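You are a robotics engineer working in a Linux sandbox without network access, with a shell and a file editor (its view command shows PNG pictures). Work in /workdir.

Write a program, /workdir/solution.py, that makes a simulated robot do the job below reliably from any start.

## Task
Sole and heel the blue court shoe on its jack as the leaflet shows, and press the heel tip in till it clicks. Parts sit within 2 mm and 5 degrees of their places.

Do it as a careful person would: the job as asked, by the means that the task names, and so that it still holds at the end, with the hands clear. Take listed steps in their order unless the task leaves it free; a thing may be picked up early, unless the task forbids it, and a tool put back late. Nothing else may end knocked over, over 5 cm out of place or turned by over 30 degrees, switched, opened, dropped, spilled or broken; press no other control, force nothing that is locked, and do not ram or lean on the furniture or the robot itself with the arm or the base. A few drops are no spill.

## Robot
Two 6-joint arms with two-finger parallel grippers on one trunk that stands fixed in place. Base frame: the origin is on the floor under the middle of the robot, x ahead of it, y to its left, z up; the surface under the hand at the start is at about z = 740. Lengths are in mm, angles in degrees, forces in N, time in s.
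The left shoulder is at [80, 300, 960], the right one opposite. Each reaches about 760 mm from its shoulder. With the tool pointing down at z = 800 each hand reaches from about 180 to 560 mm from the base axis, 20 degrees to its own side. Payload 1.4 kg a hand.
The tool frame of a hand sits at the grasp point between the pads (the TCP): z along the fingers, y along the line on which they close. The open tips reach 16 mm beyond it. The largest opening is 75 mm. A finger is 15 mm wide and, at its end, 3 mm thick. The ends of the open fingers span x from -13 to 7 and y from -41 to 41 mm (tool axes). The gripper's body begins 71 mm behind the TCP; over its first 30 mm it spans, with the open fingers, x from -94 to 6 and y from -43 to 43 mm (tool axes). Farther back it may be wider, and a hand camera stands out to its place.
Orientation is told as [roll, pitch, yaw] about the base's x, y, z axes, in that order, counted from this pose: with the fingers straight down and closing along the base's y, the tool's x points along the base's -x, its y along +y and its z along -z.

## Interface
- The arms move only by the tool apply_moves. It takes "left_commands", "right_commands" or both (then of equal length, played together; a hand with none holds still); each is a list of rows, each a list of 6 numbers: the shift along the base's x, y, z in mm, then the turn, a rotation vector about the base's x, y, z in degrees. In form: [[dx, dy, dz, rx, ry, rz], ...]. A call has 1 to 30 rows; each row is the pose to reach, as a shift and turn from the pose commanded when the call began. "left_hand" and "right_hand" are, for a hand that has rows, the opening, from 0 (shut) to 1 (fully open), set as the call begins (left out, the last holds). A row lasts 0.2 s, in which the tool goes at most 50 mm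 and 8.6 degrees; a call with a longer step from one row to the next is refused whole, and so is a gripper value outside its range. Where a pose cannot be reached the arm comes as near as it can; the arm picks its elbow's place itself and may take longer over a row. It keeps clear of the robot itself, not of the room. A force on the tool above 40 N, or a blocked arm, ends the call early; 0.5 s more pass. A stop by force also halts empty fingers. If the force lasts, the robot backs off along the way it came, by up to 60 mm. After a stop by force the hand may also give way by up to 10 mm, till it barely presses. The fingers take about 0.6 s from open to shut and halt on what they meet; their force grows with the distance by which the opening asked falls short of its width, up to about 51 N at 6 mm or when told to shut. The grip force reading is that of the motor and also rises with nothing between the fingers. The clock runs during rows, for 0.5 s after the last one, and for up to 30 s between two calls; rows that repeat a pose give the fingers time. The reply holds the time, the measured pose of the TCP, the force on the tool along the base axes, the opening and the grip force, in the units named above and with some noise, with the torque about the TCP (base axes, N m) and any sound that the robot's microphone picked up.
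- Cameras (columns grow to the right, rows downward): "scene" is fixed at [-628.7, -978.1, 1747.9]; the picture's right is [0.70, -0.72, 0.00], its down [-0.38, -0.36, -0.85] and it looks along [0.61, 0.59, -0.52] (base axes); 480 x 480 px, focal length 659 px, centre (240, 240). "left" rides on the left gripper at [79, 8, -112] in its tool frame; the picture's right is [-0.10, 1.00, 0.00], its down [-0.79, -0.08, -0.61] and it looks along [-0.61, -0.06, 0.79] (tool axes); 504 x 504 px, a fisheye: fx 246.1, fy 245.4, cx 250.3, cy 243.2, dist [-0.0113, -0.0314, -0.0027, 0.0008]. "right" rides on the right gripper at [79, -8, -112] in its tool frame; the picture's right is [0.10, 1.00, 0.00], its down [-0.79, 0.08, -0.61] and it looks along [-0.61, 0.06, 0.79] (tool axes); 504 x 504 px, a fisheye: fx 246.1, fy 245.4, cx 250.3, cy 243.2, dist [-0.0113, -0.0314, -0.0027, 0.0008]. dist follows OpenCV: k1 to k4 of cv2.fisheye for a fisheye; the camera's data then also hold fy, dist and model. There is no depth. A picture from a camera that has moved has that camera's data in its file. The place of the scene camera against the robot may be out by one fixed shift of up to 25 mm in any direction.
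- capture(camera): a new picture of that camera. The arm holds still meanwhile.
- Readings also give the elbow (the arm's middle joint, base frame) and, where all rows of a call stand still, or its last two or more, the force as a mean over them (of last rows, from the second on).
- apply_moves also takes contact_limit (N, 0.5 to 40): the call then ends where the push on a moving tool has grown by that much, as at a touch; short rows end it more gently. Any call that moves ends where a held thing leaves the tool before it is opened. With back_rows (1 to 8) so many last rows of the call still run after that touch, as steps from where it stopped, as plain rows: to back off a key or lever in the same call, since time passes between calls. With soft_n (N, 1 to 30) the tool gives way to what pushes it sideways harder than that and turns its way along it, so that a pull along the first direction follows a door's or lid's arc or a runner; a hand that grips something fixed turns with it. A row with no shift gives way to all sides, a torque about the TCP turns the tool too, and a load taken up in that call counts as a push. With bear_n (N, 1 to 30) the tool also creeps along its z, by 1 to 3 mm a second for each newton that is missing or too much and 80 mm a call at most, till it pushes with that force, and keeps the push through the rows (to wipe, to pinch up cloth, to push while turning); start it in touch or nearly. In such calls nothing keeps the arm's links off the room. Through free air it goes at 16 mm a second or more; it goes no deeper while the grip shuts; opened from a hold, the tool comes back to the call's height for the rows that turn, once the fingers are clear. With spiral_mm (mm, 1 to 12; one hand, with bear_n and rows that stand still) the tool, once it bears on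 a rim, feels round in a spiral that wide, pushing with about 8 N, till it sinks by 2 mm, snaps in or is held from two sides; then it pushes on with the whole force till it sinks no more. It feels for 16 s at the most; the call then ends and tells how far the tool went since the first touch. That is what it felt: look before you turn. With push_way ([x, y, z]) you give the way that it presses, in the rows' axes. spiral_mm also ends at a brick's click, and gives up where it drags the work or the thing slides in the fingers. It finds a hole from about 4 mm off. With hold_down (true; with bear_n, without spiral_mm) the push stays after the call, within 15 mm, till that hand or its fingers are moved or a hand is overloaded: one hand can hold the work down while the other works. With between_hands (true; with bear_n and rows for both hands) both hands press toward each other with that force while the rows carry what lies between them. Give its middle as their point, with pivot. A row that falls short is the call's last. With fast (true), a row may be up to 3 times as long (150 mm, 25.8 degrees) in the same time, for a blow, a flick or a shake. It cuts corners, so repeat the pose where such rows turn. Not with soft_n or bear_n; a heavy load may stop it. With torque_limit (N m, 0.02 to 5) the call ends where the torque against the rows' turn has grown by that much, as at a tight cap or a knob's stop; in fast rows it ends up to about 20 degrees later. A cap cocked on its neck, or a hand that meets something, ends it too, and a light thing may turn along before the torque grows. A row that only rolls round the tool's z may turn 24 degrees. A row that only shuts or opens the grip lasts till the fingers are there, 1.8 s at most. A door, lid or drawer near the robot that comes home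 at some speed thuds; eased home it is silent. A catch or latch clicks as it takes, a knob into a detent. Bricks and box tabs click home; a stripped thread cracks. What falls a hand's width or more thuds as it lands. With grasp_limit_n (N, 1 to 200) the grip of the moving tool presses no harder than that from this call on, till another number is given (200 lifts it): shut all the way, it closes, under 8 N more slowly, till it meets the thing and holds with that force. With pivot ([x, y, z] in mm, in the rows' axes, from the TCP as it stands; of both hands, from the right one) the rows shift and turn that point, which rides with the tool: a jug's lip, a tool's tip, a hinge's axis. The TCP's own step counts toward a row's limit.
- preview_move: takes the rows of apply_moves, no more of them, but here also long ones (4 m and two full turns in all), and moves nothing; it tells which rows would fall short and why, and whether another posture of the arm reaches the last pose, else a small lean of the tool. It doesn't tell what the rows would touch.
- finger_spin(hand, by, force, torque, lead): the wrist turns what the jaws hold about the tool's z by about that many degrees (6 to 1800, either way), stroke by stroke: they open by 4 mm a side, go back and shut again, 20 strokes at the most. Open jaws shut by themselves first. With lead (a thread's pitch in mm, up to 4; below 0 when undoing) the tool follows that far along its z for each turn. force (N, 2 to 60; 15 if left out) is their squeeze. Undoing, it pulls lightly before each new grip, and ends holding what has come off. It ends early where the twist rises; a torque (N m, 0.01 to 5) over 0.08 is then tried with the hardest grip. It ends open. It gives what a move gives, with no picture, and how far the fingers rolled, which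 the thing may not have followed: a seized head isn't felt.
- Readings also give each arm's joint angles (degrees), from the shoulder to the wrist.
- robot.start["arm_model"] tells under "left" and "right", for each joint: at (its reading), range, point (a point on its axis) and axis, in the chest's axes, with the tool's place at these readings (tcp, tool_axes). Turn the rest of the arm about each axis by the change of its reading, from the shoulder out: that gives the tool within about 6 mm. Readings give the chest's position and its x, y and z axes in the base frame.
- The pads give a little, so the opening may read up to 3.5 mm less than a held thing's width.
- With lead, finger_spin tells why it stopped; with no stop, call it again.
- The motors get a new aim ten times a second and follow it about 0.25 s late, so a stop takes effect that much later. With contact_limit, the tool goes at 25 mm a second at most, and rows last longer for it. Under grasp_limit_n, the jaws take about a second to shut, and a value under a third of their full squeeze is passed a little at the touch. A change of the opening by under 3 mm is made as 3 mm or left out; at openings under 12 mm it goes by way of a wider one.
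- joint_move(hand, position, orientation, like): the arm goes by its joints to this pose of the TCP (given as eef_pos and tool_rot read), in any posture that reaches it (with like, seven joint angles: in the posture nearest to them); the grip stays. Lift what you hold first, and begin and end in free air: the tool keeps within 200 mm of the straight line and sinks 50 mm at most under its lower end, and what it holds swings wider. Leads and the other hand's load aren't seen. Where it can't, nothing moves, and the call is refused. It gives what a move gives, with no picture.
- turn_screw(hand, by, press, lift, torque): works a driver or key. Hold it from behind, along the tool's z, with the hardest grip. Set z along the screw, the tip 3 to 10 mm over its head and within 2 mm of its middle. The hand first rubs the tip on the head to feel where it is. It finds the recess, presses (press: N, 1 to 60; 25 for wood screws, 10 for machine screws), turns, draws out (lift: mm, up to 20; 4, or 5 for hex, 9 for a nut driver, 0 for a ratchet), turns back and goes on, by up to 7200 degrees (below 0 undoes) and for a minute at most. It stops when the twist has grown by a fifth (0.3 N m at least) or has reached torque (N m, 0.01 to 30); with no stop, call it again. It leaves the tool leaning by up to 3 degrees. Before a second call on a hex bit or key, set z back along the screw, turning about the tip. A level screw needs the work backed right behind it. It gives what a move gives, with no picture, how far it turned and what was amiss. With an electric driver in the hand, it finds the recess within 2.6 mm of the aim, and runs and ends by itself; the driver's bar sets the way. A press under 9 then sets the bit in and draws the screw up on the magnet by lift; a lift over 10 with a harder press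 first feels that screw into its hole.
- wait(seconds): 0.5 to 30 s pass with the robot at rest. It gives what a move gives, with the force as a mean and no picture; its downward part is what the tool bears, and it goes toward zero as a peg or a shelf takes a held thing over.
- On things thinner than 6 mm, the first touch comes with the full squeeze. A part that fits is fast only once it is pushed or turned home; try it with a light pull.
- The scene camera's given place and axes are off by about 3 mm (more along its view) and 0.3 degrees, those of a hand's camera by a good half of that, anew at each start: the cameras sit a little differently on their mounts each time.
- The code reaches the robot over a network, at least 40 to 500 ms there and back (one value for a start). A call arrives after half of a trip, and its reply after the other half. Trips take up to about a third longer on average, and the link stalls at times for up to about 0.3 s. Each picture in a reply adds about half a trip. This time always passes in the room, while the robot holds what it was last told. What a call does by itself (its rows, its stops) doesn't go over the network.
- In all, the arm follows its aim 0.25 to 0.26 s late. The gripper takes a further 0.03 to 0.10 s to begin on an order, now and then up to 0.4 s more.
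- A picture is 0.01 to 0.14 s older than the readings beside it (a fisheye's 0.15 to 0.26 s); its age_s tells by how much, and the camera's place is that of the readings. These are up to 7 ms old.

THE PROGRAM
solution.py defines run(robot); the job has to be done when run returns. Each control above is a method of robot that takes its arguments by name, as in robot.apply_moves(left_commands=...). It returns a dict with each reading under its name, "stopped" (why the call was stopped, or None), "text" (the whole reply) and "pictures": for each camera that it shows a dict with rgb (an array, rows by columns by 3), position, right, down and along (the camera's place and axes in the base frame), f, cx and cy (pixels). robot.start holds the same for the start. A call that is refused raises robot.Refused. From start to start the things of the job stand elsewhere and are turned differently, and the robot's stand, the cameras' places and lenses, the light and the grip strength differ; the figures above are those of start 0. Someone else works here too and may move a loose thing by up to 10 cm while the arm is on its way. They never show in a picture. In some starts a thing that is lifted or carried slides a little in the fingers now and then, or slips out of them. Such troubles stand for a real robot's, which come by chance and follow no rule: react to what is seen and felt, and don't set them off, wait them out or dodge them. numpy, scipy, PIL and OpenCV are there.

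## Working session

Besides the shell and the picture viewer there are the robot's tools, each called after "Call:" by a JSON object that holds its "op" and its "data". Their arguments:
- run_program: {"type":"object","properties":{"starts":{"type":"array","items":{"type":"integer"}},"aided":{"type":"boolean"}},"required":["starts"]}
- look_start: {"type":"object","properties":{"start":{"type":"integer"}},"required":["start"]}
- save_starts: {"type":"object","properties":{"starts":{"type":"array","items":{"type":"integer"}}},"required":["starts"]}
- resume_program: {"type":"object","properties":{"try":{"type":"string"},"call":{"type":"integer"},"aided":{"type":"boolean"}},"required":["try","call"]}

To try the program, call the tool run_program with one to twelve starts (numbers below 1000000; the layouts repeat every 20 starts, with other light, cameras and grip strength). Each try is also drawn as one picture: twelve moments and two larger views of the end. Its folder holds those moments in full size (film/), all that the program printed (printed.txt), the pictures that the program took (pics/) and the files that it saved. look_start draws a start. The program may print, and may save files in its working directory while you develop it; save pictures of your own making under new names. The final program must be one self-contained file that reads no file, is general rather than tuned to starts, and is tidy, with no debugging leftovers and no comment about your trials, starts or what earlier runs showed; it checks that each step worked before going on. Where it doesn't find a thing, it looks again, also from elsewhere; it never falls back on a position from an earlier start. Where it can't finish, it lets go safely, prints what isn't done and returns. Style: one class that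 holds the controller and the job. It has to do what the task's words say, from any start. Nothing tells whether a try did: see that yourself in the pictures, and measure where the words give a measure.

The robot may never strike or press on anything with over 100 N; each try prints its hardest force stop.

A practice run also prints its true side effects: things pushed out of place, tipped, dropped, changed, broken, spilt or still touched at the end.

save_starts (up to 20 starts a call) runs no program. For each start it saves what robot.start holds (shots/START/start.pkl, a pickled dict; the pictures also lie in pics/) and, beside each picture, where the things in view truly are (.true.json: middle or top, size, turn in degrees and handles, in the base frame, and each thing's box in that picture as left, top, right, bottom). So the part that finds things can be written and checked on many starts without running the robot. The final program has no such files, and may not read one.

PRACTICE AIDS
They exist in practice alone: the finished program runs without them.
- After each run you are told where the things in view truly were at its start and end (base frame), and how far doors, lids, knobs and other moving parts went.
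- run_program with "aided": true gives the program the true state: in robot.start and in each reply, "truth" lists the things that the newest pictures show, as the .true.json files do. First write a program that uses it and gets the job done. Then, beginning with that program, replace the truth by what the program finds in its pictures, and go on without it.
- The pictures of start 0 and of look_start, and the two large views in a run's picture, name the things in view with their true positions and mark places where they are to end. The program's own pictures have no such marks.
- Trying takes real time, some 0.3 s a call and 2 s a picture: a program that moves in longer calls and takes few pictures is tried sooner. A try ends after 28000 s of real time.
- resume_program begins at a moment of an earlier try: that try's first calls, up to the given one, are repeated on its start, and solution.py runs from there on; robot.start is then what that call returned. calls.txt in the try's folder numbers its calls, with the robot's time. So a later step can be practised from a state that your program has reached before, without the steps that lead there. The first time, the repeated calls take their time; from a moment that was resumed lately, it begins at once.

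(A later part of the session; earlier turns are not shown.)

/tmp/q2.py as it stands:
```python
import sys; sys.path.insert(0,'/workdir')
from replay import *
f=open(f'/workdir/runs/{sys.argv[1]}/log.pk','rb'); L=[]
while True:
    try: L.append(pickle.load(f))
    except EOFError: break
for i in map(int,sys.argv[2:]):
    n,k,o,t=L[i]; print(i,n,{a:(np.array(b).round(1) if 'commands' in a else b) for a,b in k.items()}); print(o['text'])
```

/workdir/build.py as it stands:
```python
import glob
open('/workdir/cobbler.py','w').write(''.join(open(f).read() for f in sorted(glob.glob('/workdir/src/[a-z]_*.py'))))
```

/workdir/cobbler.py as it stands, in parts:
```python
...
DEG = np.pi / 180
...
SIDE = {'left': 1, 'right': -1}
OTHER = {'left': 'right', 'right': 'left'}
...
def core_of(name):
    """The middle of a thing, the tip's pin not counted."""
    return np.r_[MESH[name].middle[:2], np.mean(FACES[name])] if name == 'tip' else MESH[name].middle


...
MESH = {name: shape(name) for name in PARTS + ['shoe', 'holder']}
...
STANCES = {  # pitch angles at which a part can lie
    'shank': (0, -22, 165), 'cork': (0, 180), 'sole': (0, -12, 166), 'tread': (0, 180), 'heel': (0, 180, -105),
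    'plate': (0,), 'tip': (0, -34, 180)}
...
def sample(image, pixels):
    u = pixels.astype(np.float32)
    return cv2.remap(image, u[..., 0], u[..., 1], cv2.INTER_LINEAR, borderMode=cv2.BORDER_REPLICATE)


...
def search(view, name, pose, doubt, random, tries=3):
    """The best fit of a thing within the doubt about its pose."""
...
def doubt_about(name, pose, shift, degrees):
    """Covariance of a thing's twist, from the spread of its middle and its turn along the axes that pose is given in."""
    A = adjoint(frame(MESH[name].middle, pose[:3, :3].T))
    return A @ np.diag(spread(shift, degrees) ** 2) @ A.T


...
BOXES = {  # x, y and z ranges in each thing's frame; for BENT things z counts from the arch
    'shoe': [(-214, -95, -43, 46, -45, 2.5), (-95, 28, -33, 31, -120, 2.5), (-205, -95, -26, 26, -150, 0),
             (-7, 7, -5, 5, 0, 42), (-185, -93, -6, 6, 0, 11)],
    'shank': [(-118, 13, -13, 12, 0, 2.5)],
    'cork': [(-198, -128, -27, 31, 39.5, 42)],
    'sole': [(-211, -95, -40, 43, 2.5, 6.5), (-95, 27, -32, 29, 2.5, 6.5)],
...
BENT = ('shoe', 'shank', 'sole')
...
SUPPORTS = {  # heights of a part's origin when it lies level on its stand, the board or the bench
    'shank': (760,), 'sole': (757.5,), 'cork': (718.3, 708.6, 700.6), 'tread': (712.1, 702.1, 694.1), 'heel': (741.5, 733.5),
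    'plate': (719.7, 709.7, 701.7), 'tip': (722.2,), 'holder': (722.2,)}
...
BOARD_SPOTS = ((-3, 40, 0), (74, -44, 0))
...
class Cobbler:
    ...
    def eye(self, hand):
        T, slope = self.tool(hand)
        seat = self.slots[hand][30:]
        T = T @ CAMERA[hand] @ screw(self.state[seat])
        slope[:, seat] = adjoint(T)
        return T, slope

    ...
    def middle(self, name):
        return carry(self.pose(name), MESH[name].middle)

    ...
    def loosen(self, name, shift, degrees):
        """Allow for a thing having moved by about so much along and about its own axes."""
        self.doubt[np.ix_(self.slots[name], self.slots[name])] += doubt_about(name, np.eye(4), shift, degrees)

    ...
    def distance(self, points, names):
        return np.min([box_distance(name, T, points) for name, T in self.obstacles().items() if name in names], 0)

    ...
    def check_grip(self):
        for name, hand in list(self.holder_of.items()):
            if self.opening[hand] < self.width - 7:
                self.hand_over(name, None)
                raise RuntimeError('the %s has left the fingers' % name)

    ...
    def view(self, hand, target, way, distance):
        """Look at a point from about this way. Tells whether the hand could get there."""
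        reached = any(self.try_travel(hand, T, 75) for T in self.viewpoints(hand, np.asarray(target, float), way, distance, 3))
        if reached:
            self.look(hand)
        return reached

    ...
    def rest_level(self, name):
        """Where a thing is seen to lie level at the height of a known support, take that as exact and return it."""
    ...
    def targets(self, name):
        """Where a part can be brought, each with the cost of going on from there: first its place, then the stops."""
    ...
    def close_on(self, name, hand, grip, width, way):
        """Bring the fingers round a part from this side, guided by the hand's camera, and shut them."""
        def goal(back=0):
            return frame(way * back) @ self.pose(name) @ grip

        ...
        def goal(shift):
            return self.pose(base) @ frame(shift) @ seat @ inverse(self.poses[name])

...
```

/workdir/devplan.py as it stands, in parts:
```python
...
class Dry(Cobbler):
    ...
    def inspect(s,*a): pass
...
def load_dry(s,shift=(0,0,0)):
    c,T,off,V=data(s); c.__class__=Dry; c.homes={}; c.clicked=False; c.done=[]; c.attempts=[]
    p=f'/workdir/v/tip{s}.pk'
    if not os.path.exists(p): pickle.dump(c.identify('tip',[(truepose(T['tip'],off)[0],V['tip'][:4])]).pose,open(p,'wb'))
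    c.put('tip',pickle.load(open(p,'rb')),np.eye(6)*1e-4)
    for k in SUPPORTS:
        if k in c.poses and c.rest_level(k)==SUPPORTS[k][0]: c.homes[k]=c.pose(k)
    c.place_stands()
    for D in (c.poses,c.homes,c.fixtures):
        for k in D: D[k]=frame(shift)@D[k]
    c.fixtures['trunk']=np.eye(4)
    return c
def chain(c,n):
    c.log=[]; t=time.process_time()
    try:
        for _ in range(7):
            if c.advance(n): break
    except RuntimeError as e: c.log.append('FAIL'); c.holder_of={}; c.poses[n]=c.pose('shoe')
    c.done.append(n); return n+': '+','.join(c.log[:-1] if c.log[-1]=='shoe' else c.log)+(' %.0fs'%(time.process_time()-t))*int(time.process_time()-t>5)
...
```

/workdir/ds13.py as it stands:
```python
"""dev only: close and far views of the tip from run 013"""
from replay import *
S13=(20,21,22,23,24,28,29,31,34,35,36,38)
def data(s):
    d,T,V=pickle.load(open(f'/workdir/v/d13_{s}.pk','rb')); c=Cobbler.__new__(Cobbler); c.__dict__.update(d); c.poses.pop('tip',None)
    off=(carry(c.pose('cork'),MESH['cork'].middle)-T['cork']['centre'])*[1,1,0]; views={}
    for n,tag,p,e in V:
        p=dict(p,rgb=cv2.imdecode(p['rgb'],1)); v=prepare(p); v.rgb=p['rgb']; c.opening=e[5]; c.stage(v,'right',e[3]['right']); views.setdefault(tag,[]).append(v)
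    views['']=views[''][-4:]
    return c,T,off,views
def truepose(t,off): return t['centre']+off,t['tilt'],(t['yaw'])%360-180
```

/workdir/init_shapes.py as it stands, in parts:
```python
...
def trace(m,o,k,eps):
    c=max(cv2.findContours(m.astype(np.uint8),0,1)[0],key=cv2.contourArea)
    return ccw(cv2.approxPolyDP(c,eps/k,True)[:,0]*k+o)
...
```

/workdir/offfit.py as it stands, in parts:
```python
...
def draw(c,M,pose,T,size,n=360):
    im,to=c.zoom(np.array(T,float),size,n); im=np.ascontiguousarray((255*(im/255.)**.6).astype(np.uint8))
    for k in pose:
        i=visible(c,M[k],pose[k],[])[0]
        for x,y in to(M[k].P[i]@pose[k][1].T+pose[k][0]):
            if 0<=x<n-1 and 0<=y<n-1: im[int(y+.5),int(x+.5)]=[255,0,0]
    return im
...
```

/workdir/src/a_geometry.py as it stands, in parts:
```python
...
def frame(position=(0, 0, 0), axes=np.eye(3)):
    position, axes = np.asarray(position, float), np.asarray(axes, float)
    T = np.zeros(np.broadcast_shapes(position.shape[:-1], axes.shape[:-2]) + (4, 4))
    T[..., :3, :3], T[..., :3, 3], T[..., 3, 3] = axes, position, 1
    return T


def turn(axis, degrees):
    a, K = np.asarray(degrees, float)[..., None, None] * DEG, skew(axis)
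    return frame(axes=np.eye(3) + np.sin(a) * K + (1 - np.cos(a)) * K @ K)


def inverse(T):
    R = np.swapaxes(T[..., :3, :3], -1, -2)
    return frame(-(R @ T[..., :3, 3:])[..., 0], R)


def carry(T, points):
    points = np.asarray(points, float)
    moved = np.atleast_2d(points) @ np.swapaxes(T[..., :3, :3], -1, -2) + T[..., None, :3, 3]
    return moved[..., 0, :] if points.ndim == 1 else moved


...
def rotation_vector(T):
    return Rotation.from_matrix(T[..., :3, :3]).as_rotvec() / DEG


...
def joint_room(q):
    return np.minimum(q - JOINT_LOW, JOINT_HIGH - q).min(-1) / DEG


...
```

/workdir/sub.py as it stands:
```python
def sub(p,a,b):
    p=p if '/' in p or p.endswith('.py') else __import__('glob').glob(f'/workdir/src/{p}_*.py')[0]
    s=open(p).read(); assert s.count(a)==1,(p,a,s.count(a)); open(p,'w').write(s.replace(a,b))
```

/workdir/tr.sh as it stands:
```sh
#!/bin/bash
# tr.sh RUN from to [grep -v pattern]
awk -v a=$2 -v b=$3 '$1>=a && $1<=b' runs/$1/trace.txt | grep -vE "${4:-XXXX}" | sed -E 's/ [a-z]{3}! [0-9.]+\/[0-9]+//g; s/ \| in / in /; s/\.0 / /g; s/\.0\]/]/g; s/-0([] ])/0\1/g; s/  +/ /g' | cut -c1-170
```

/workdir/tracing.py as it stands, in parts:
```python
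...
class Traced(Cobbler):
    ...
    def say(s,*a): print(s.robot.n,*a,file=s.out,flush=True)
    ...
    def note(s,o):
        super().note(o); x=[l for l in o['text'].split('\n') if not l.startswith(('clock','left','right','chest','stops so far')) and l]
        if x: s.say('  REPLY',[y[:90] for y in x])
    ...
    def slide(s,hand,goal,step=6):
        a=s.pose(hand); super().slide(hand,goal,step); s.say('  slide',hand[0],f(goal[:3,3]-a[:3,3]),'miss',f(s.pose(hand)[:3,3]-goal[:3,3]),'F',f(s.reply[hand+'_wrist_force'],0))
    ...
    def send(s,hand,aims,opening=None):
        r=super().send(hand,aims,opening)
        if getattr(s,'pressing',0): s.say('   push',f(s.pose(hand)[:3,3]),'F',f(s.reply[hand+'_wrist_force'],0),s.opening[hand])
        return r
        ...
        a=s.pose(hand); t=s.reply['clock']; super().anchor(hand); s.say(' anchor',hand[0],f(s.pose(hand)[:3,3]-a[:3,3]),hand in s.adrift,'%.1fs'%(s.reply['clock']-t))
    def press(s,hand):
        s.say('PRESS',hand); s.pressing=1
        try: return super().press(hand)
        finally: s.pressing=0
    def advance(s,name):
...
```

```bash
cd /workdir && cat > /tmp/e1.py <<'E'
from sub import sub
# burnt-out areas
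sub('c',"""tones={0: np.log(rgb + 20)}, pose=None, solids={}, balls=None,
                  slopes=""","""tones={0: np.log(rgb + 20)}, pose=None, solids={}, balls=None,
                  burnt=cv2.erode(np.float32(rgb.min(2) > 243), np.ones((5, 5))),
                  slopes=""")
sub('c',"""    hits, counted = np.minimum(1, found.merit / .6) * np.exp(-(found.way / 1.2) ** 2), edge.weight * edge.clear
""","""    hits = np.minimum(1, found.merit / .6) * np.exp(-(found.way / 1.2) ** 2)
    counted = edge.weight * edge.clear * (1 - sample(view.burnt, edge.pixels[None])[0])
""")
sub('e_a',"any(gap[0] < 0 for","any(gap[0] < -.9 for")
# rows that fall short
sub('e_b',"""            if reply['stopped']:
                self.aim[hand], self.trust[hand] = self.q[hand], 0
                self.adrift.add(hand)
                break
        self.check_grip()
        return not reply['stopped']
""","""            halted = reply['stopped'] or 'out of reach' in reply['text']
            if halted:
                self.aim[hand], self.trust[hand] = self.q[hand], 0
                self.adrift.add(hand)
                break
        self.check_grip()
        return not halted
""")
sub('e_b',"""        if self.send(hand, np.array(aims) + self.bias[hand]):
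            self.trust[hand] += 1
            self.bias[hand] = np.clip(self.bias[hand] + (q - self.q[hand]) / min(self.trust[hand] + .5, 3.5), -2 * DEG, 2 * DEG)
""","""        if joint_room(q) < -4 or not self.send(hand, np.array(aims) + self.bias[hand]):
            raise RuntimeError('the %s hand does not get there' % hand)
        self.trust[hand] += 1
        self.bias[hand] = np.clip(self.bias[hand] + (q - self.q[hand]) / min(self.trust[hand] + .5, 3.5), -2 * DEG, 2 * DEG)
""")
# homes
sub('e_c',"""        \"\"\"Where a thing is seen to lie level at the height of a known support, take that as exact and return it.\"\"\"""",
"""        \"\"\"Where a thing is seen to lie level at the height of a known support, take that as exact.\"\"\"""")
sub('e_c',"""                return height
        return None
""","""                if height == SUPPORTS[name][0]:
                    self.homes.setdefault(name, self.pose(name))
                return
""")
sub('e_c',"""        for name in homes:
            if name in self.poses and self.rest_level(name) == SUPPORTS[name][0]:
                self.homes[name] = self.pose(name)
""","""        for name in homes.keys() & self.poses.keys():
            self.rest_level(name)
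""")
sub('e_c',"for name in homes.keys() & self.poses.keys():\n            self.rest_level(name)","for name in homes:\n            if name in self.poses:\n                self.rest_level(name)")
sub('e_e',"sure, self.attempts = name in self.poses and name != 'tip', []","sure, self.attempts, self.detours = name in self.homes and name != 'tip', [], []")
sub('e_a',"self.poses, self.holder_of, self.homes, self.views, self.attempts, self.done = {}, {}, {}, [], [], []",
 "self.poses, self.holder_of, self.homes = {}, {}, {}\n        self.views, self.attempts, self.detours, self.done = [], [], [], []")
# replan when the part lies otherwise
sub('e_e',"""        self.inspect(name)
        try:
            self.close_on(name, hand, grip, width, way)
""","""        self.inspect(name)
        if np.linalg.norm(rotation_vector(inverse(T) @ self.pose(name) @ grip)) > 12:
            raise RuntimeError('the %s lies otherwise than it seemed' % name)
        try:
            self.close_on(name, hand, grip, width, way)
""")
# stops
sub('e_d',"""        \"\"\"Places to put a part down for a new grip: the thing that it then sits on (None: a stand) and its pose there.\"\"\"
        spins = turn(Z, np.arange(0, 360, 30))
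        if name == 'tip':
            return [('holder', spin) for spin in spins if 'holder' in self.poses]
        points, poses = MESH[name].points, [self.homes[name]] if name in self.homes else []
        if name not in BENT:
            level = frame([*-MESH[name].middle[:2], -points[:, 2].min()])
            free = [self.fixtures['board'] @ frame(spot) @ spin @ level for spot in BOARD_SPOTS for spin in spins]
            poses += [T for T in free if self.distance(carry(T, points[::5]) + 5 * Z, set(BOXES) - {name}).min() > 4]
        return [(None, T) for T in poses]
""","""        \"\"\"Places to put a part down for a new grip: the thing that it then sits on (None: a stand), its pose there, a cost.\"\"\"
        spins, points = turn(Z, np.arange(0, 360, 30)), MESH[name].points
        if name == 'tip':
            stops = [('holder', spin, 12) for spin in spins if 'holder' in self.poses]
            stances, cost = turn(Y, STANCES[name][1]) @ spins[::3], 30
        else:
            stops = [(None, self.homes[name], 12)] if name in self.homes else []
            stances, cost = [] if name in BENT else [np.eye(4)], 12
        for spot, spin, stance in product(BOARD_SPOTS, spins, stances):
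            lying = frame([*-carry(stance, core_of(name))[:2], -carry(stance, points)[:, 2].min()]) @ stance
            T = self.fixtures['board'] @ frame(spot) @ spin @ lying
            if self.distance(carry(T, points[::5]) + 5 * Z, set(BOXES) - {name}).min() > 4:
                stops.append((None, T, cost))
        return stops
""")
sub('e_d',"""        for base, seat in self.stops(name):
            pose = self.pose(base) @ seat if base else seat
            cost = 12 + min(""","""        for base, seat, cost in self.stops(name):
            pose = self.pose(base) @ seat if base else seat
            cost += 6 * self.detours.count(base) ** 2
            cost += min(""")
sub('e_e',"""            target = targets[costs.argmin()]
""","""            target = targets[costs.argmin()]
            self.detours.append(target.base)
""")
sub('e_e',"draw(80, 290, n) * SIDE[hand]","draw(160, 290, n) * SIDE[hand]")
# the push
sub('e_e',"""                self.slide(hand, goal(hover - depth * Z), 2.5)
                self.loosen""","""                if (name, depth) == ('tip', 15):
                    self.push(hand, (5, 10))
                else:
                    self.slide(hand, goal(hover - depth * Z), 2.5)
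                self.loosen""")
sub('e_e',"""    def press(self, hand):
        \"\"\"Push the held tip down, harder step by step, till it clicks; a leaning hand pushes a little forward, too.\"\"\"
""","""    def push(self, hand, forces):
        \"\"\"Push down with each of these forces in turn, or till it clicks; a leaning hand pushes a little forward, too.\"\"\"
""")
sub('e_e',"""        for force in (6, 12, 17, 21, 25, 30):
            self.send(hand, [q + give * force] * 3)
            if self.clicked:
                break
        self.send(""","""        for force in forces:
            if not self.clicked:
                self.send(hand, [q + give * force] * 3)

    def press(self, hand):
        \"\"\"Press the held tip home and ease off again.\"\"\"
        self.push(hand, (12, 16, 20, 24, 28, 32))
        self.send(""")
E
python3 /tmp/e1.py && python3 build.py && sed -i "s/('clock','left','right','chest','stops so far')/('clock','left_','right_','left joints','right joints','chest','stops so far')/" tracing.py && python3 - <<'E'
from sub import sub
sub('tracing.py',"""    def press(s,hand):
        s.say('PRESS',hand); s.pressing=1
        try: return super().press(hand)
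        finally: s.pressing=0""","""    def press(s,hand): s.say('PRESS',hand); return super().press(hand)
    def push(s,hand,forces):
        s.pressing=1
        try: return super().push(hand,forces)
        finally: s.pressing=0""")
sub('devplan.py',"c.attempts=[]","c.attempts=[]; c.detours=[]")
sub('devplan.py',"c.log=[]; t=","c.log=[]; c.detours=[]; t=")
sub('devplan.py',"""        if k in c.poses and c.rest_level(k)==SUPPORTS[k][0]: c.homes[k]=c.pose(k)""","""        if k in c.poses: c.rest_level(k)""")
E
nproc; for g in "20 21 22" "23 24 28" "29 31 34" "35 36 38"; do python3 devplan.py $g > /tmp/dp_${g// /_}.txt 2>&1 & done; wait; cat /tmp/dp_*.txt | cut -c1-260
```

```text
2
0 [418. -30.] shank: l x-23 lean28 | cork: r x-149 lean5 | sole: r x-62 lean20 | tread: r x-154 lean5 | heel: r x-5 lean25 | plate: r x-5 lean23 | tip: r x-1 lean170X,meet@[409.  26. 972.],l x-5 lean35 10s
1 [377. -33.] shank: l x-23 lean20 | cork: r x-149 lean5 | sole: r x-62 lean13 | tread: r x-154 lean5 | heel: r x-6 lean15 | plate: r x-6 lean15 | tip: r x6 lean75,down[ -31. -238.],r x-6 lean15 13s
2 [471.  73.] shank: l x-23 lean23 | cork: l x-149 lean5 | sole: l x-62 lean18 | tread: r x-152 lean25 | heel: r x-1 lean10X,down[ -36. -197.],l x-5 lean38 | plate: l x-5 lean33 | tip: r x-1 lean35X,holder,l x-5 lean30 11s
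3 [418. -68.] shank: r x-67 lean28 | cork: r x-150 lean0 | sole: r x-62 lean13 | tread: r x-154 lean5 | heel: r x-5 lean20 | plate: r x-5 lean20 | tip: r x-5 lean20 6s
4 [535.  76.] shank: l x-67 lean30 | cork: l x-147 lean23 | sole: l x-62 lean30 | tread: r x-152 lean38 | heel: r x-1 lean20X,down[ -97. -119.],l x-5 lean40 | plate: r x-6 lean15,down[ -97. -119.],l x-5 lean40 | tip: r x-7 lean5,holder,l x-5 lean40 7s
8 [439. -35.] shank: l x-23 lean30 | cork: r x-149 lean5 | sole: l x-62 lean28 | tread: r x-154 lean5 | heel: r x-5 lean28 | plate: r x-5 lean25 | tip: r x-7 lean175,meet@[387. 104. 945.],l x-1 lean60X 10s
9 [432. 121.] shank: l x-25 lean10 | cork: l x-149 lean5 | sole: l x-62 lean10 | tread: l x-152 lean20 | heel: l x-1 lean35X | plate: l x-5 lean20 | tip: l x-1 lean30X 7s
11 [481.  16.] shank: l x-23 lean30 | cork: r x-148 lean15 | sole: l x-62 lean28 | tread: r x-153 lean15 | heel: r x-5 lean43 | plate: r x-5 lean40 | tip: r x-1 lean63X 5s
14 [422. 125.] shank: l x-25 lean10 | cork: l x-149 lean5 | sole: l x-62 lean5 | tread: l x-153 lean15 | heel: l x-5 lean35 | plate: l x-6 lean15 | tip: l x-6 lean15 7s
15 [491. 114.] shank: l x-23 lean23 | cork: l x-149 lean10 | sole: l x-62 lean18 | tread: l x-152 lean25 | heel: l x-5 lean40 | plate: l x-5 lean28 | tip: r x-7 lean5,holder,l x-5 lean28 10s
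16 [418.  16.] shank: l x-23 lean20 | cork: r x-149 lean10 | sole: l x-62 lean15 | tread: r x-154 lean10 | heel: r x-5 lean33 | plate: r x-5 lean30 | tip: r x-9 lean25,holder,l x-5 lean25 13s
18 [525. -25.] shank: l x-67 lean40 | cork: r x-148 lean15 | sole: l x-71 lean40 | tread: r x-152 lean23 | heel: r x-1 lean23X,down[ -25. -185.],r x-5 lean45 | plate: r x-5 lean43 | tip: r x-8 lean15,holder,r x-5 lean45 8s
```

```bash
cd /workdir && python3 - <<'E'
from sub import sub
sub('e_b',"if joint_room(q) < -4 or not self.send(","if not self.send(")
E
python3 build.py; grep -h -A1 "REPLY" runs/018_*/trace.txt | grep -v "^--" | cut -c1-110 | paste - - | sed -E 's/[0-9]+ +//; s/\t[0-9]+ +/ => /' | cut -c1-130 | sed -E 's/[-0-9.]+/#/g' | sort | uniq -c | sort -rn | head -12; cat > /tmp/p3b.py <<'E'
import sys,glob,re,collections
for r in sorted(glob.glob(f'/workdir/runs/{sys.argv[1]}_*')):
    t=open(r+'/trace.txt').read().split('\n'); c=collections.Counter(l.split()[1] for l in t if len(l.split())>1)
    print(r[-7:],{k:c[k] for k in('glide','look','travel','slide','identify','MISHAP')},[l for l in t if ' END ' in l])
E
python3 /tmp/p3b.py 018
```

```text
      4 REPLY ['heard: snap'] => push [# # #] F [# # #] #
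      1 REPLY ['stopped in row # (right hand): the held thing left the tool; the commanded pose is now the'] => MISHAP the sole has left t
      1 REPLY ['stopped in row # (right hand): the held thing left the tool; the commanded pose is now the'] => MISHAP the heel has left t
      1 REPLY ['stopped in row # (right hand): the arm was blocked; the commanded pose is now the measured'] => push [# # #] F
      1 REPLY ['stopped in row # (left hand): the held thing left the tool; the commanded pose is now the '] => MISHAP the sole has left t
      1 REPLY ['stopped in row # (left hand): the held thing left the tool; the commanded pose is now the '] => MISHAP the heel has left t
      1 REPLY ['heard: snap', 'stopped in row # (right hand): the force on the tool passed its limit at # N (th => push [# # #
      1 REPLY ['heard: snap', 'stopped in row # (right hand): the arm was blocked; the commanded pose is now the => push [# # #
      1 REPLY ['heard: snap', 'stopped in row # (left hand): the arm was blocked; the commanded pose is now the  => push [# # #
start41 {'glide': 49, 'look': 264, 'travel': 149, 'slide': 37, 'identify': 44, 'MISHAP': 19} ['522 END clock 964.5 real 2698']
start42 {'glide': 107, 'look': 285, 'travel': 70, 'slide': 77, 'identify': 15, 'MISHAP': 2} ['567 END clock 947.3 real 3611']
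start43 {'glide': 91, 'look': 189, 'travel': 61, 'slide': 44, 'identify': 13, 'MISHAP': 2} ['418 END clock 608.2 real 2290']
start44 {'glide': 94, 'look': 224, 'travel': 73, 'slide': 55, 'identify': 13, 'MISHAP': 2} ['486 END clock 826.9 real 2559']
start45 {'glide': 135, 'look': 246, 'travel': 66, 'slide': 63, 'identify': 13, 'MISHAP': 2} ['548 END clock 852.7 real 3021']
start48 {'glide': 113, 'look': 274, 'travel': 70, 'slide': 68, 'identify': 13, 'MISHAP': 3} ['558 END clock 896.9 real 3419']
start49 {'glide': 75, 'look': 251, 'travel': 62, 'slide': 68, 'identify': 15, 'MISHAP': 2} ['478 END clock 913.1 real 3612']
start51 {'glide': 148, 'look': 208, 'travel': 47, 'slide': 55, 'identify': 10, 'MISHAP': 1} ['480 END clock 930.7 real 3607']
start54 {'glide': 54, 'look': 191, 'travel': 67, 'slide': 45, 'identify': 15, 'MISHAP': 1} ['385 END clock 653.1 real 2260']
start55 {'glide': 159, 'look': 258, 'travel': 62, 'slide': 75, 'identify': 12, 'MISHAP': 2} ['584 END clock 848.0 real 3242']
start56 {'glide': 166, 'look': 340, 'travel': 137, 'slide': 122, 'identify': 26, 'MISHAP': 15} ['784 END clock 1127.5 real 3600']
start58 {'glide': 138, 'look': 276, 'travel': 71, 'slide': 69, 'identify': 15, 'MISHAP': 4} ['590 END clock 959.3 real 3502']
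```

```bash
cd /workdir && python3 /tmp/q2.py 018_start43 410 | grep -E "stopped|heard" | cut -c1-250; n=$(grep -E "FIT tip shoe" runs/018_start45/trace.txt | head -1 | cut -d' ' -f1);  ./tr.sh 018_start45 $((n-16)) 548 "glide|travel|look . \| \|" | cut -c1-150 | awk 'NR<14 || NR%2==0' | head -48
```

```text
heard: snap
stopped in row 2 (right hand): the force on the tool passed its limit at 40 N (the readings are from after the stop); the commanded pose is now the measured one
442 slide r [0.2 -0.1 -7.9] miss [-0.1 0.1 2.3] F [0 0 3]
443 look r tip 0.75/53 in [2 2 -0.7] [6 2 3] | T [285 -227 763] t4 h-63
443 RELEASE tip
444 fingers r 42.9 -> 42.9 0.2
445 slide r [0 0 35] miss [-0.9 -0.6 0.3] F [0 0 -1]
446 look r tip 0.75/74 | at [283 -228 767] t0 h-63 | T [285 -227 762] t0 h-63
446 ADVANCE tip
446 PICK tip right way [0.26 0.00 -0.97] close [0.00 1.00 0.00] at [-6 0 49] width 34.9
448 look r tip 0.90/69 | at [283 -229 768] t1 h-63 | T [285 -227 762] t0 h-63
450 look r tip 0.92/72 | at [283 -229 768] t1 h-63 | T [285 -227 762] t0 h-63
451 fingers r 45.9 -> 45.9 0.0
453 look r tip 0.86/74 | at [283 -228 768] t1 h-63 | T [285 -227 762] t0 h-63
455 look r tip 0.89/60 | at [283 -228 768] t1 h-63 | T [285 -227 762] t0 h-63
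456 fingers r 0 -> 32.1 51.7
458 look r tip 0.77/49 in [1.6 -0.1 -0.2] [0 1 -1] | T [285 -226 798] t1 h-64
458 FIT tip shoe
463 look l tip 0.77/70 in [1.5 -0.1 -0.1] [0 1 -1] off [-1.2 -1 23.8 -1.2 -0.9 23.6] r[-0.1 0.8 0.5] | T [465 -31 909] t2 h1
465 slide r [-0.4 2.8 -5] miss [-2.2 1.2 -2.4] F [2 1 1]
467 look r tip 0.82/63 in [1.6 0 -0.3] [0 1 -1] off [-2 0.2 16.5 -2 0.3 16.4] r[0 0.2 0.2] | T [463 -28 902] t1 h1
474 look l tip 0.76/66 in [1.5 0.1 -0.2] [0 1 -1] off [-0.3 0.1 14.9 -0.3 0.1 14.9] r[0 0.2 0] | T [465 -29 900] t1 h0
481 look l tip 0.72/66 in [1.5 0.1 -0.2] [0 1 -1] off [-0.2 -0.1 13.7 -0.2 -0.1 13.6] r[0.1 0.2 -0.2] | T [465 -30 899] t1 h0
486 look l tip 0.76/66 in [1.5 0.1 -0.2] [0 1 -1] off [-0.1 -0.4 13 -0.1 -0.3 13] r[-0.2 0.1 0.1] | T [465 -30 898] t1 h0
488 slide r [-0.5 1.3 -6.7] miss [0.1 -0.2 4.9] F [2 2 3]
490 look r tip 0.82/63 in [1.6 0.1 -0.3] [0 1 -1] off [0.7 -1.2 11.3 0.7 -1.2 11.4] r[0.2 -0.3 -0.1] | T [465 -29 896] t1 h0
492 look l tip 0.76/62 in [1.7 0.1 -0.3] [0 1 -1] off [0.6 0 11 0.6 0 11.3] r[0.5 -0.9 0.1] | T [466 -29 896] t1 h0
494 slide r [0 0 9] miss [-2.2 0.5 -3.9] F [-3 -2 0]
496 look r tip 0.71/64 in [1.4 0.1 0.1] [0 1 -1] off [-1.9 -0.5 16.5 -1.9 -0.5 16.7] r[0.3 -0.7 0.1] | T [464 -30 901] t1 h0
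501 look r tip 0.69/65 in [1.2 0.1 0.3] [0 1 -1] off [-1 0.2 15.5 -1 0.2 15.5] r[0.1 0.1 0.2] | T [465 -29 900] t1 h0
505 look r tip 0.71/65 in [1.2 0.1 0.4] [0 1 -1] off [0 0.2 14.3 0 0.2 14.2] r[0 0.1 0] | T [466 -29 898] t0 h0
507 look l tip 0.84/62 in [1.2 0.1 0.5] [0 1 -1] off [0.4 0.5 10.6 0.4 0.5 10.6] r[0.1 -0.1 0.1] | T [466 -29 895] t0 h0
509 slide r [-0.2 -0.5 -11.1] miss [0.3 0.1 9.5] F [1 2 5]
511 look r tip 0.78/64 in [1.1 0.1 0.5] [1 1 -1] off [0.3 0.8 9 0.3 0.8 9.2] r[1 -0.9 -0.2] | T [466 -29 893] t1 h0
513 look l tip 0.69/70 in [1.2 0.1 0.4] [1 1 -1] off [0.2 1.2 16.6 0.2 1.2 16.8] r[0.9 -0.8 -0.1] | T [466 -29 901] t1 h0
517 look l tip 0.72/66 in [1.2 0.1 0.4] [0 1 -1] off [-0.1 -0.8 14.2 -0.1 -0.8 14.2] r[-0.2 0 -0.2] | T [466 -31 898] t1 h0
519 slide r [-0.5 0.5 -7.7] miss [0.6 -0.3 5.6] F [2 2 2]
521 look r tip 0.75/64 in [1.3 0.1 0.3] [0 1 -1] off [0.4 -1 12.2 0.4 -1.1 12.3] r[0.1 -0.4 -0.1] | T [466 -31 896] t0 h0
523 look l tip 0.83/58 in [1.2 0.1 0.6] [1 1 -1] off [0.8 -0.4 8.9 0.8 -0.5 9.1] r[0.6 -0.7 -0.2] | T [466 -30 893] t1 h0
525 slide r [0 0 9] miss [-0.5 0.3 -0.9] F [-3 -3 -1]
527 look r tip 0.70/64 in [1.1 0.1 0.7] [1 1 -1] off [-0.2 0.4 17 -0.2 0.5 17.1] r[0.5 -0.6 0.2] | T [466 -30 901] t1 h0
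531 look r tip 0.68/64 in [1.1 0.1 0.9] [1 1 -1] off [0.6 -0.4 14.5 0.6 -0.4 14.6] r[0.1 -0.2 0.2] | T [467 -31 898] t0 h0
533 look l sho 0.59/25 tip 0.80/58 in [1.2 0 0.9] [0 1 -1] off [0.1 -0.6 9.6 0.1 -0.6 9.7] r[-0.1 -0.2 -0.1] | T [466 -31 894] t0 h0
535 slide r [1 0.2 -10.1] miss [-0.6 -0.2 7] F [2 2 5]
537 look r tip 0.90/69 in [-2.5 -0.2 0.5] [-1 13 -1] off [1.1 0 4.6 0.7 -0.2 8.2] r[-1 -12.9 -0.7] | T [466 -30 891] t0 h0
538 push [455.6 -33 910] F [2 2 7] 33.5
540 push [454 -31.4 906.4] F [1 0 16] 33.5
541 push [454.1 -32.3 901.6] F [0 -1 17] 33.5
542 RELEASE tip
544 slide r [0 0 35] miss [0.8 -2 -1] F [-3 -2 -2]
```

```bash
cd /workdir && cat > /tmp/q6.py <<'E'
import sys,glob,re,numpy as np
for r in sorted(glob.glob(f'/workdir/runs/{sys.argv[1]}_*')):
    prev=None; L=open(r+'/trace.txt').read().split('\n')
    for i,l in enumerate(L):
        if 'PICK' in l: prev=None
        m=re.search(r'\| in \[([^]]*)\] \[([^]]*)\]',l)
        if not m: continue
        v=np.array(m.group(2).split(),float); p=np.array(m.group(1).split(),float)
        if prev is None: prev=(0*v,0*p,'first')
        if np.linalg.norm(v-prev[0])>3.5 or np.linalg.norm(p-prev[1])>3:
            cut=lambda s: re.sub(r'off \[[^]]*\] ','',re.sub(r'sho!? \S+ ','',s))[:125]
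            nxt=[x for x in L[i+1:i+14] if '| in [' in x][:2]
            print(r[-2:],'A',cut(prev[2])); print('   B',cut(l)); 
            for x in nxt[-1:]: print('   C',cut(x))
        prev=(v,p,l)
E
python3 /tmp/q6.py 018 | sed -E 's/ +/ /g' | head -90
```

```text
41 A 232 look l hee! 0.20/97 | in [-0.1 0.1 1.4] [0 0 0] r[0.2 -0.1 0.2] | T [466.0 -30.0 867.0] t0 h0
 B 233 look r hee 0.75/125 | in [-2.1 0.4 -1.2] [0 1 0] r[0.1 -1.1 0.0] | T [466.0 -30.0 867.0] t0 h0
42 A first
 B 246 look r hee 0.87/161 | in [0.0 0.3 4.4] [0 -0 0] | T [570.0 -199.0 787.0] t1 h-173
 C 250 look r tre! 0.44/13 hee 0.88/162 | in [-0.1 0.3 4.5] [0 -0 0] | T [528.0 -128.0 781.0] t0 h-31
43 A first
 B 47 look r sha 0.89/98 | in [-0.0 0.9 1.9] [-2 0 -3] | T [444.0 128.0 811.0] t1 h1
 C 52 look l sha 0.79/164 | in [1.0 1.0 0.7] [-0 0 -0] r[-0.1 0.6 0.4] | T [463.0 -82.0 914.0] t1 h0
44 A first
 B 412 look l tip 0.79/73 | in [5.4 -1.6 -1.7] [-5 -15 -5] | T [451.0 -142.0 791.0] t15 h-59
 C 417 look l tip 0.68/73 | in [5.5 -1.6 -1.9] [-5 -15 -5] | T [450.0 -137.0 786.0] t1 h-24
44 A 417 look l tip 0.68/73 | in [5.5 -1.6 -1.9] [-5 -15 -5] | T [450.0 -137.0 786.0] t1 h-24
 B 418 look r tip 0.57/61 | in [8.8 -1.7 -5.3] [-4 -15 -4] | T [450.0 -137.0 786.0] t1 h-24
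 C 421 look r tip 0.55/55 | in [9.1 -1.6 -5.7] [-4 -15 -4] | T [447.0 -136.0 781.0] t1 h-24
44 A 434 look l tip 0.88/40 | in [11.0 -0.2 -8.2] [-2 -15 -3] | T [445.0 -136.0 762.0] t1 h-25
 B 435 look r tip 0.87/53 | in [10.1 -0.4 -7.2] [2 -15 2] | T [445.0 -136.0 762.0] t1 h-25
45 A 298 look l tre! 0.46/62 hee! 0.11/85 | in [0.0 0.1 0.0] [-0 0 -0] r[0.1 0.1 0.0] | T [466.0 -31.0 899.0] t1 h-1
 B 299 look r hee 0.74/164 | in [-2.4 0.2 -2.3] [-0 -1 0] r[-0.1 1.2 0.4] | T [466.0 -31.0 899.0] t1 h-1
 C 308 look r hee 0.78/165 | in [-1.6 0.1 -4.0] [-0 -1 -0] r[-0.0 0.1 -0.1] | T [467.0 -31.0 903.0] t0 h-1
45 A 536 look l pla! 0.48/66 tip 0.76/54 | in [0.9 0.2 1.0] [1 1 -1] r[0.4 -0.5 -0.1] | T [466.0 -30.0 891.0] t0 h0
 B 537 look r tip 0.90/69 | in [-2.5 -0.2 0.5] [-1 13 -1] r[-1.0 -12.9 -0.7] | T [466.0 -30.0 891.0] t0 h0
48 A first
 B 326 look r tip 0.85/73 | in [-0.3 -0.2 -1.2] [-1 12 1] | T [363.0 -310.0 784.0] t180 h-174
 C 330 look l tip 0.75/58 | in [7.4 -6.4 3.8] [-100 -83 24] | T [417.0 -3.0 987.0] t109 h172
48 A first
 B 330 look l tip 0.75/58 | in [7.4 -6.4 3.8] [-100 -83 24] | T [417.0 -3.0 987.0] t109 h172
 C 333 look l tip 0.70/63 | in [7.4 -6.4 3.9] [-100 -83 24] | T [417.0 -3.0 987.0] t109 h172
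48 A 341 look r tip 0.61/74 | in [7.4 -6.4 3.9] [-100 -84 24] | T [418.0 -3.0 987.0] t109 h172
 B 345 look l tip 0.84/75 | in [-1.7 -0.2 0.9] [-1 -0 1] | T [417.0 -3.0 987.0] t109 h172
 C 349 look l tip 0.69/73 | in [-1.3 -0.4 1.1] [-3 1 1] r[-1.4 1.5 -2.0] | T [514.0 -28.0 926.0] t2 h0
48 A 353 look r tip 0.80/62 | in [-1.4 -0.2 1.0] [-3 1 1] r[0.3 -0.0 -0.2] | T [514.0 -30.0 909.0] t0 h2
 B 355 look l tip 0.70/73 | in [-1.4 -0.1 -4.3] [2 -10 1] r[10.7 -2.3 4.0] | T [514.0 -29.0 897.0] t0 h2
 C 360 look l tip 0.53/82 | in [-1.3 0.1 -4.6] [1 -10 0] r[-0.0 0.5 -0.9] | T [515.0 -27.0 903.0] t11 h-2
48 A 366 look r tip 0.52/68 | in [-2.2 -0.3 -3.2] [2 -10 2] r[-0.2 0.4 1.7] | T [516.0 -27.0 903.0] t11 h-1
 B 369 look l tip 0.67/81 | in [-2.6 0.6 -3.4] [-0 -10 -1] r[0.3 -0.5 -3.6] | T [515.0 -29.0 901.0] t11 h-3
 C 373 look r tip! 0.38/67 | in [-4.0 -0.1 -1.2] [-0 -10 1] r[0.1 1.4 -2.6] | T [514.0 -28.0 933.0] t11 h-3
48 A 376 look l tip 0.54/82 | in [-3.9 0.1 -1.4] [-1 -10 0] r[0.2 1.4 -3.5] | T [514.0 -28.0 933.0] t11 h-3
 B 377 look l tip 0.85/78 | in [-1.3 -0.0 0.3] [-1 -0 1] r[-9.5 2.8 -3.3] | T [514.0 -28.0 934.0] t11 h-3
 C 381 look l tip 0.67/78 | in [-1.3 -0.1 0.5] [-1 0 1] r[-0.4 0.0 -0.2] | T [516.0 -27.0 923.0] t1 h0
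51 A first
 B 59 look l sha 0.87/145 | in [-3.3 -0.2 -0.4] [0 -1 1] | T [513.0 261.0 810.0] t0 h1
 C 64 look l sha 0.81/145 | in [-3.2 -0.2 -0.6] [1 -1 0] r[0.5 0.8 -0.1] | T [513.0 21.0 914.0] t1 h0
51 A first
 B 115 look r cor 0.75/143 | in [2.2 0.7 -0.0] [2 0 6] | T [397.0 -95.0 792.0] t1 h7
 C 120 look l cor 0.55/72 | in [2.3 0.7 -0.3] [2 -0 6] r[-0.5 0.7 -0.1] | T [402.0 20.0 906.0] t1 h0
55 A first
 B 358 look r tip 0.90/57 | in [0.8 -0.1 -2.6] [2 3 1] | T [463.0 -155.0 781.0] t35 h-81
 C 362 look r tip 0.78/58 | in [1.4 -0.2 -3.5] [2 3 1] | T [376.0 -75.0 788.0] t2 h-60
58 A first
 B 278 look r hee 0.76/160 | in [1.4 0.3 2.9] [-0 -0 0] | T [602.0 -294.0 784.0] t1 h-114
 C 282 look r hee 0.86/160 | in [1.3 0.2 3.0] [-0 -0 0] | T [591.0 -215.0 782.0] t0 h-28
58 A 319 look l hee! 0.22/80 | in [0.5 -0.0 1.1] [-0 0 -0] r[-0.2 0.4 0.1] | T [615.0 -31.0 896.0] t1 h-1
 B 320 look r hee 0.74/139 | in [-2.8 0.1 -1.1] [-0 0 0] r[-0.5 0.1 0.2] | T [615.0 -31.0 896.0] t1 h-1
 C 329 look r hee 0.77/139 | in [-2.2 -0.1 -2.4] [-1 0 0] r[-0.5 0.2 -0.3] | T [618.0 -31.0 902.0] t0 h-1
58 A 415 look r tip 0.93/58 | in [1.6 -0.5 -3.4] [0 3 -1] | T [441.0 -223.0 782.0] t2 h91
 B 419 look l tip 0.60/62 | in [0.5 -0.3 -0.6] [-0 1 -1] | T [440.0 -219.0 779.0] t4 h92
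 C 423 look l tip 0.55/63 | in [0.6 -0.2 -1.0] [-0 1 -1] | T [440.0 -222.0 776.0] t2 h92
58 A 453 look r tip! 0.45/71 | in [0.8 0.3 0.7] [1 -1 1] | T [440.0 -223.0 796.0] t0 h91
 B 454 look l tip 0.71/52 | in [-1.8 2.0 3.1] [-5 -6 -5] | T [440.0 -223.0 796.0] t0 h91
 C 458 look r tip 0.71/71 | in [-0.7 0.0 3.3] [-3 -1 -2] r[-0.1 -5.0 3.6] | T [618.0 -29.0 925.0] t6 h6
58 A 455 look r tip! 0.44/75 | in [-1.8 1.9 3.1] [-5 -6 -5] | T [440.0 -223.0 796.0] t0 h91
 B 458 look r tip 0.71/71 | in [-0.7 0.0 3.3] [-3 -1 -2] r[-0.1 -5.0 3.6] | T [618.0 -29.0 925.0] t6 h6
 C 462 look r tip 0.76/74 | in [-0.0 -0.2 2.3] [-1 -1 -1] r[0.2 -0.2 2.0] | T [615.0 -28.0 906.0] t1 h3
```

```bash
cd /workdir && python3 - <<'E'
from sub import sub
sub('e_a',"""        if loose and fit.points > 12 and self.holder_of.get(name, hand) == hand:
            for shift, degrees in ((1, 2), (3, 7)):
                if fit.quality < .88:
                    again = search(view, name, pose, doubt + doubt_about(name, np.eye(4), shift, degrees), self.random, 2)
                    if again.quality > max(.55, fit.quality + .09) and again.points > .7 * fit.points:
                        fit = again
                        self.loosen(name, shift, degrees)
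""","""        gain, per_degree = {None: (.09, 0), hand: (.09, .013), OTHER[hand]: (.26, 0)}[self.holder_of.get(name)]
        for shift, degrees in ((1, 2), (3, 7)):
            if loose and fit.points > 12 and fit.quality + gain < .97:
                again = search(view, name, pose, doubt + doubt_about(name, np.eye(4), shift, degrees), self.random, 2)
                better = fit.quality + gain + per_degree * np.linalg.norm(rotation_vector(inverse(pose) @ again.pose))
                if again.quality > max(.55, better) and again.points > .7 * fit.points:
                    fit = again
                    self.loosen(name, shift, degrees)
""")
E
python3 build.py; cat reest.py; ls runs/018_start48/*.pk runs/018_start45/*.pk runs/018_start44/*.pk runs/018_start58/*.pk | grep -oE "start[0-9]+/state[0-9]+" | tr '\n' ' ' | sed 's/start//g; s/state//g'
```

```text
"""dev only: rerun the estimator from a checkpoint over logged calls: reest.py RUN n0 n1"""
import sys; sys.path.insert(0,'/workdir')
from show import *
class Feed:
    n=0; last={}
    class Refused(Exception): pass
    def capture(s,camera): return s.last
def reest(run,n0,n1,out=sys.stdout,keep=()):
    c=Traced.__new__(Traced); c.__dict__.update(pickle.load(open(f'/workdir/runs/{run}/state{n0}.pk','rb'))); c.robot=Feed(); c.out=out; c.est=open('/dev/null','wb'); c.views=[]
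    fh=open(f'/workdir/runs/{run}/log.pk','rb'); p=f'/workdir/runs/{run}/first.txt'; K={}
    for i in range(int(open(p).read()) if os.path.exists(p) else 0,n1+1):
        n,k,o,t=pickle.load(fh)
        if i<=n0: continue
        c.robot.n=i; c.robot.last=o=unpack(o)
        if n=='capture':
            c.look(k['camera'],c.cur)
            if i in keep: K[i]=(c.views[-1],o['pictures'][k['camera']]['rgb'],{x:c.pose(x) for x in c.poses})
        else: list(steps([(n,k,o,t)],c))
    return c,K
if __name__=='__main__':
    keep=[int(x) for x in sys.argv[4].split(',')] if len(sys.argv)>4 else ()
    c,K=reest(sys.argv[1],int(sys.argv[2]),int(sys.argv[3]),keep=keep)
    if K: mont([overlay(v,rgb,[(k,MESH[k],P[k]) for k in sys.argv[5].split(',')],110,380,.6) for v,rgb,P in K.values()],'v/a.png',4,1,list(K))
44/104 44/128 44/141 44/184 44/198 44/222 44/235 44/244 44/272 44/286 44/319 44/332 44/34 44/356 44/364 44/376 44/399 44/412 44/439 44/452 44/46 44/483 44/92 45/103 45/129 45/142 45/198 45/214 45/243 45/270 45/282 45/321 45/335 45/34 45/368 45/381 45/407 45/415 45/429 45/446 45/458 45/47 45/546 45/90 48/104 48/127 48/142 48/193 48/206 48/228 48/241 48/271 48/284 48/306 48/314 48/326 48/34 48/346 48/378 48/482 48/490 48/515 48/528 48/54 48/556 48/91 58/114 58/127 58/159 58/173 58/229 58/242 58/265 58/278 58/287 58/299 58/34 58/347 58/361 58/386 58/394 58/406 58/434 58/455 58/51 58/558 58/587 58/63 58/72 
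```

```bash
cd /workdir && (python3 reest.py 018_start48 346 378 | sed -E 's/ (sho|hee|pla|tre|sol)!? [0-9.]+\/[0-9]+//g; s/off \[[^]]*\] //' | cut -c1-120 > /tmp/a.txt &  python3 reest.py 018_start44 412 438 | sed -E 's/ (sho|hee|pla|tre|sol|hol)!? [0-9.]+\/[0-9]+//g; s/off \[[^]]*\] //' | cut -c1-120 > /tmp/b.txt; wait); cat /tmp/a.txt; echo; cat /tmp/b.txt
```

```text
349  look l tip 0.69/73 | in [-1.3 -0.4 1.1] [-3 1 1] r[-1.4 1.5 -2.0] | T [514.0 -28.0 926.0] t2 h0
352  look l tip 0.71/77 | in [-1.3 -0.1 0.8] [-4 1 0] r[0.2 0.1 -0.8] | T [514.0 -30.0 909.0] t0 h2
353  look r tip 0.80/62 | in [-1.4 -0.2 1.0] [-3 1 1] r[0.3 -0.0 -0.2] | T [514.0 -30.0 909.0] t0 h2
355  look l tip 0.58/77 | in [-1.4 -0.2 0.9] [-3 0 1] r[0.3 0.7 0.3] | T [514.0 -29.0 897.0] t0 h2
356  look r tip 0.79/62 | in [-1.3 -0.2 0.8] [-3 0 1] r[0.4 0.6 0.7] | T [514.0 -29.0 897.0] t0 h2
360  look l tip 0.68/77 | in [-1.3 -0.2 0.8] [-3 0 1] r[-10.7 3.0 -3.4] | T [515.0 -27.0 903.0] t11 h-2
361  look r tip 0.76/64 | in [-1.3 -0.2 0.8] [-2 0 1] r[-10.6 2.9 -3.2] | T [515.0 -27.0 903.0] t11 h-2
365  look l tip 0.67/77 | in [-1.3 -0.3 0.8] [-2 0 1] r[-10.6 2.3 -2.4] | T [516.0 -27.0 903.0] t11 h-1
366  look r tip 0.70/65 | in [-1.3 -0.2 0.8] [-2 0 1] r[-10.5 2.2 -2.3] | T [516.0 -27.0 903.0] t11 h-1
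369  look l tip 0.72/77 | in [-1.3 -0.1 0.8] [-2 0 1] r[-10.3 1.9 -4.1] | T [515.0 -29.0 901.0] t11 h-3
370  look r tip 0.71/63 | in [-1.3 -0.1 0.8] [-2 0 1] r[-10.3 1.8 -4.0] | T [515.0 -29.0 901.0] t11 h-3
373  look r tip 0.66/74 | in [-1.3 0.0 0.8] [-2 0 1] r[-9.8 2.9 -3.8] | T [514.0 -28.0 933.0] t11 h-3
375  look r tip 0.87/66 | in [-1.3 -0.0 0.7] [-2 0 1] r[-9.9 2.9 -3.6] | T [514.0 -28.0 933.0] t11 h-3
376  look l tip 0.82/78 | in [-1.4 -0.0 0.8] [-2 0 1] r[-9.8 2.8 -3.6] | T [514.0 -28.0 933.0] t11 h-3
377  look l tip 0.84/78 | in [-1.4 -0.0 0.7] [-2 0 1] r[-9.8 2.8 -3.7] | T [514.0 -28.0 934.0] t11 h-3
378  look r tip 0.84/66 | in [-1.4 -0.1 0.8] [-2 0 1] r[-9.8 2.8 -3.5] | T [514.0 -28.0 934.0] t11 h-3

414  look l tip 0.74/73 | in [5.5 -1.6 -1.9] [-5 -15 -5] | T [454.0 -135.0 788.0] t2 h-24
417  look l tip 0.68/73 | in [5.5 -1.6 -1.9] [-5 -15 -5] | T [450.0 -137.0 786.0] t1 h-24
418  look r tip 0.80/60 | in [9.4 -1.5 -6.8] [-5 -13 -4] | T [450.0 -137.0 786.0] t1 h-24
420  look l tip 0.68/72 | in [9.7 -1.2 -6.7] [-4 -13 -4] | T [447.0 -137.0 781.0] t1 h-24
421  look r tip 0.75/61 | in [9.9 -1.2 -6.8] [-4 -13 -4] | T [447.0 -136.0 781.0] t1 h-24
428  look l tip 0.69/70 | in [10.0 -1.2 -6.7] [-4 -13 -4] | T [446.0 -137.0 776.0] t1 h-24
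429  look r tip 0.84/57 | in [10.2 -1.2 -7.0] [-4 -13 -4] | T [446.0 -137.0 776.0] t1 h-24
431  look l tip 0.70/54 | in [10.2 -1.2 -7.0] [-4 -13 -4] | T [445.0 -136.0 768.0] t1 h-24
432  look r tip 0.70/56 | in [10.2 -1.3 -7.0] [-4 -13 -4] | T [445.0 -136.0 768.0] t1 h-24
434  look l tip 0.78/47 | in [10.2 -1.2 -7.1] [-4 -13 -4] | T [445.0 -136.0 762.0] t1 h-25
435  look r tip 0.85/55 | in [10.2 -1.2 -7.0] [-4 -13 -4] | T [445.0 -136.0 762.0] t1 h-25
438  look l tip! 0.26/78 | in [10.2 -1.2 -7.0] [-4 -13 -4] | T [445.0 -136.0 762.0] t0 h-25
```

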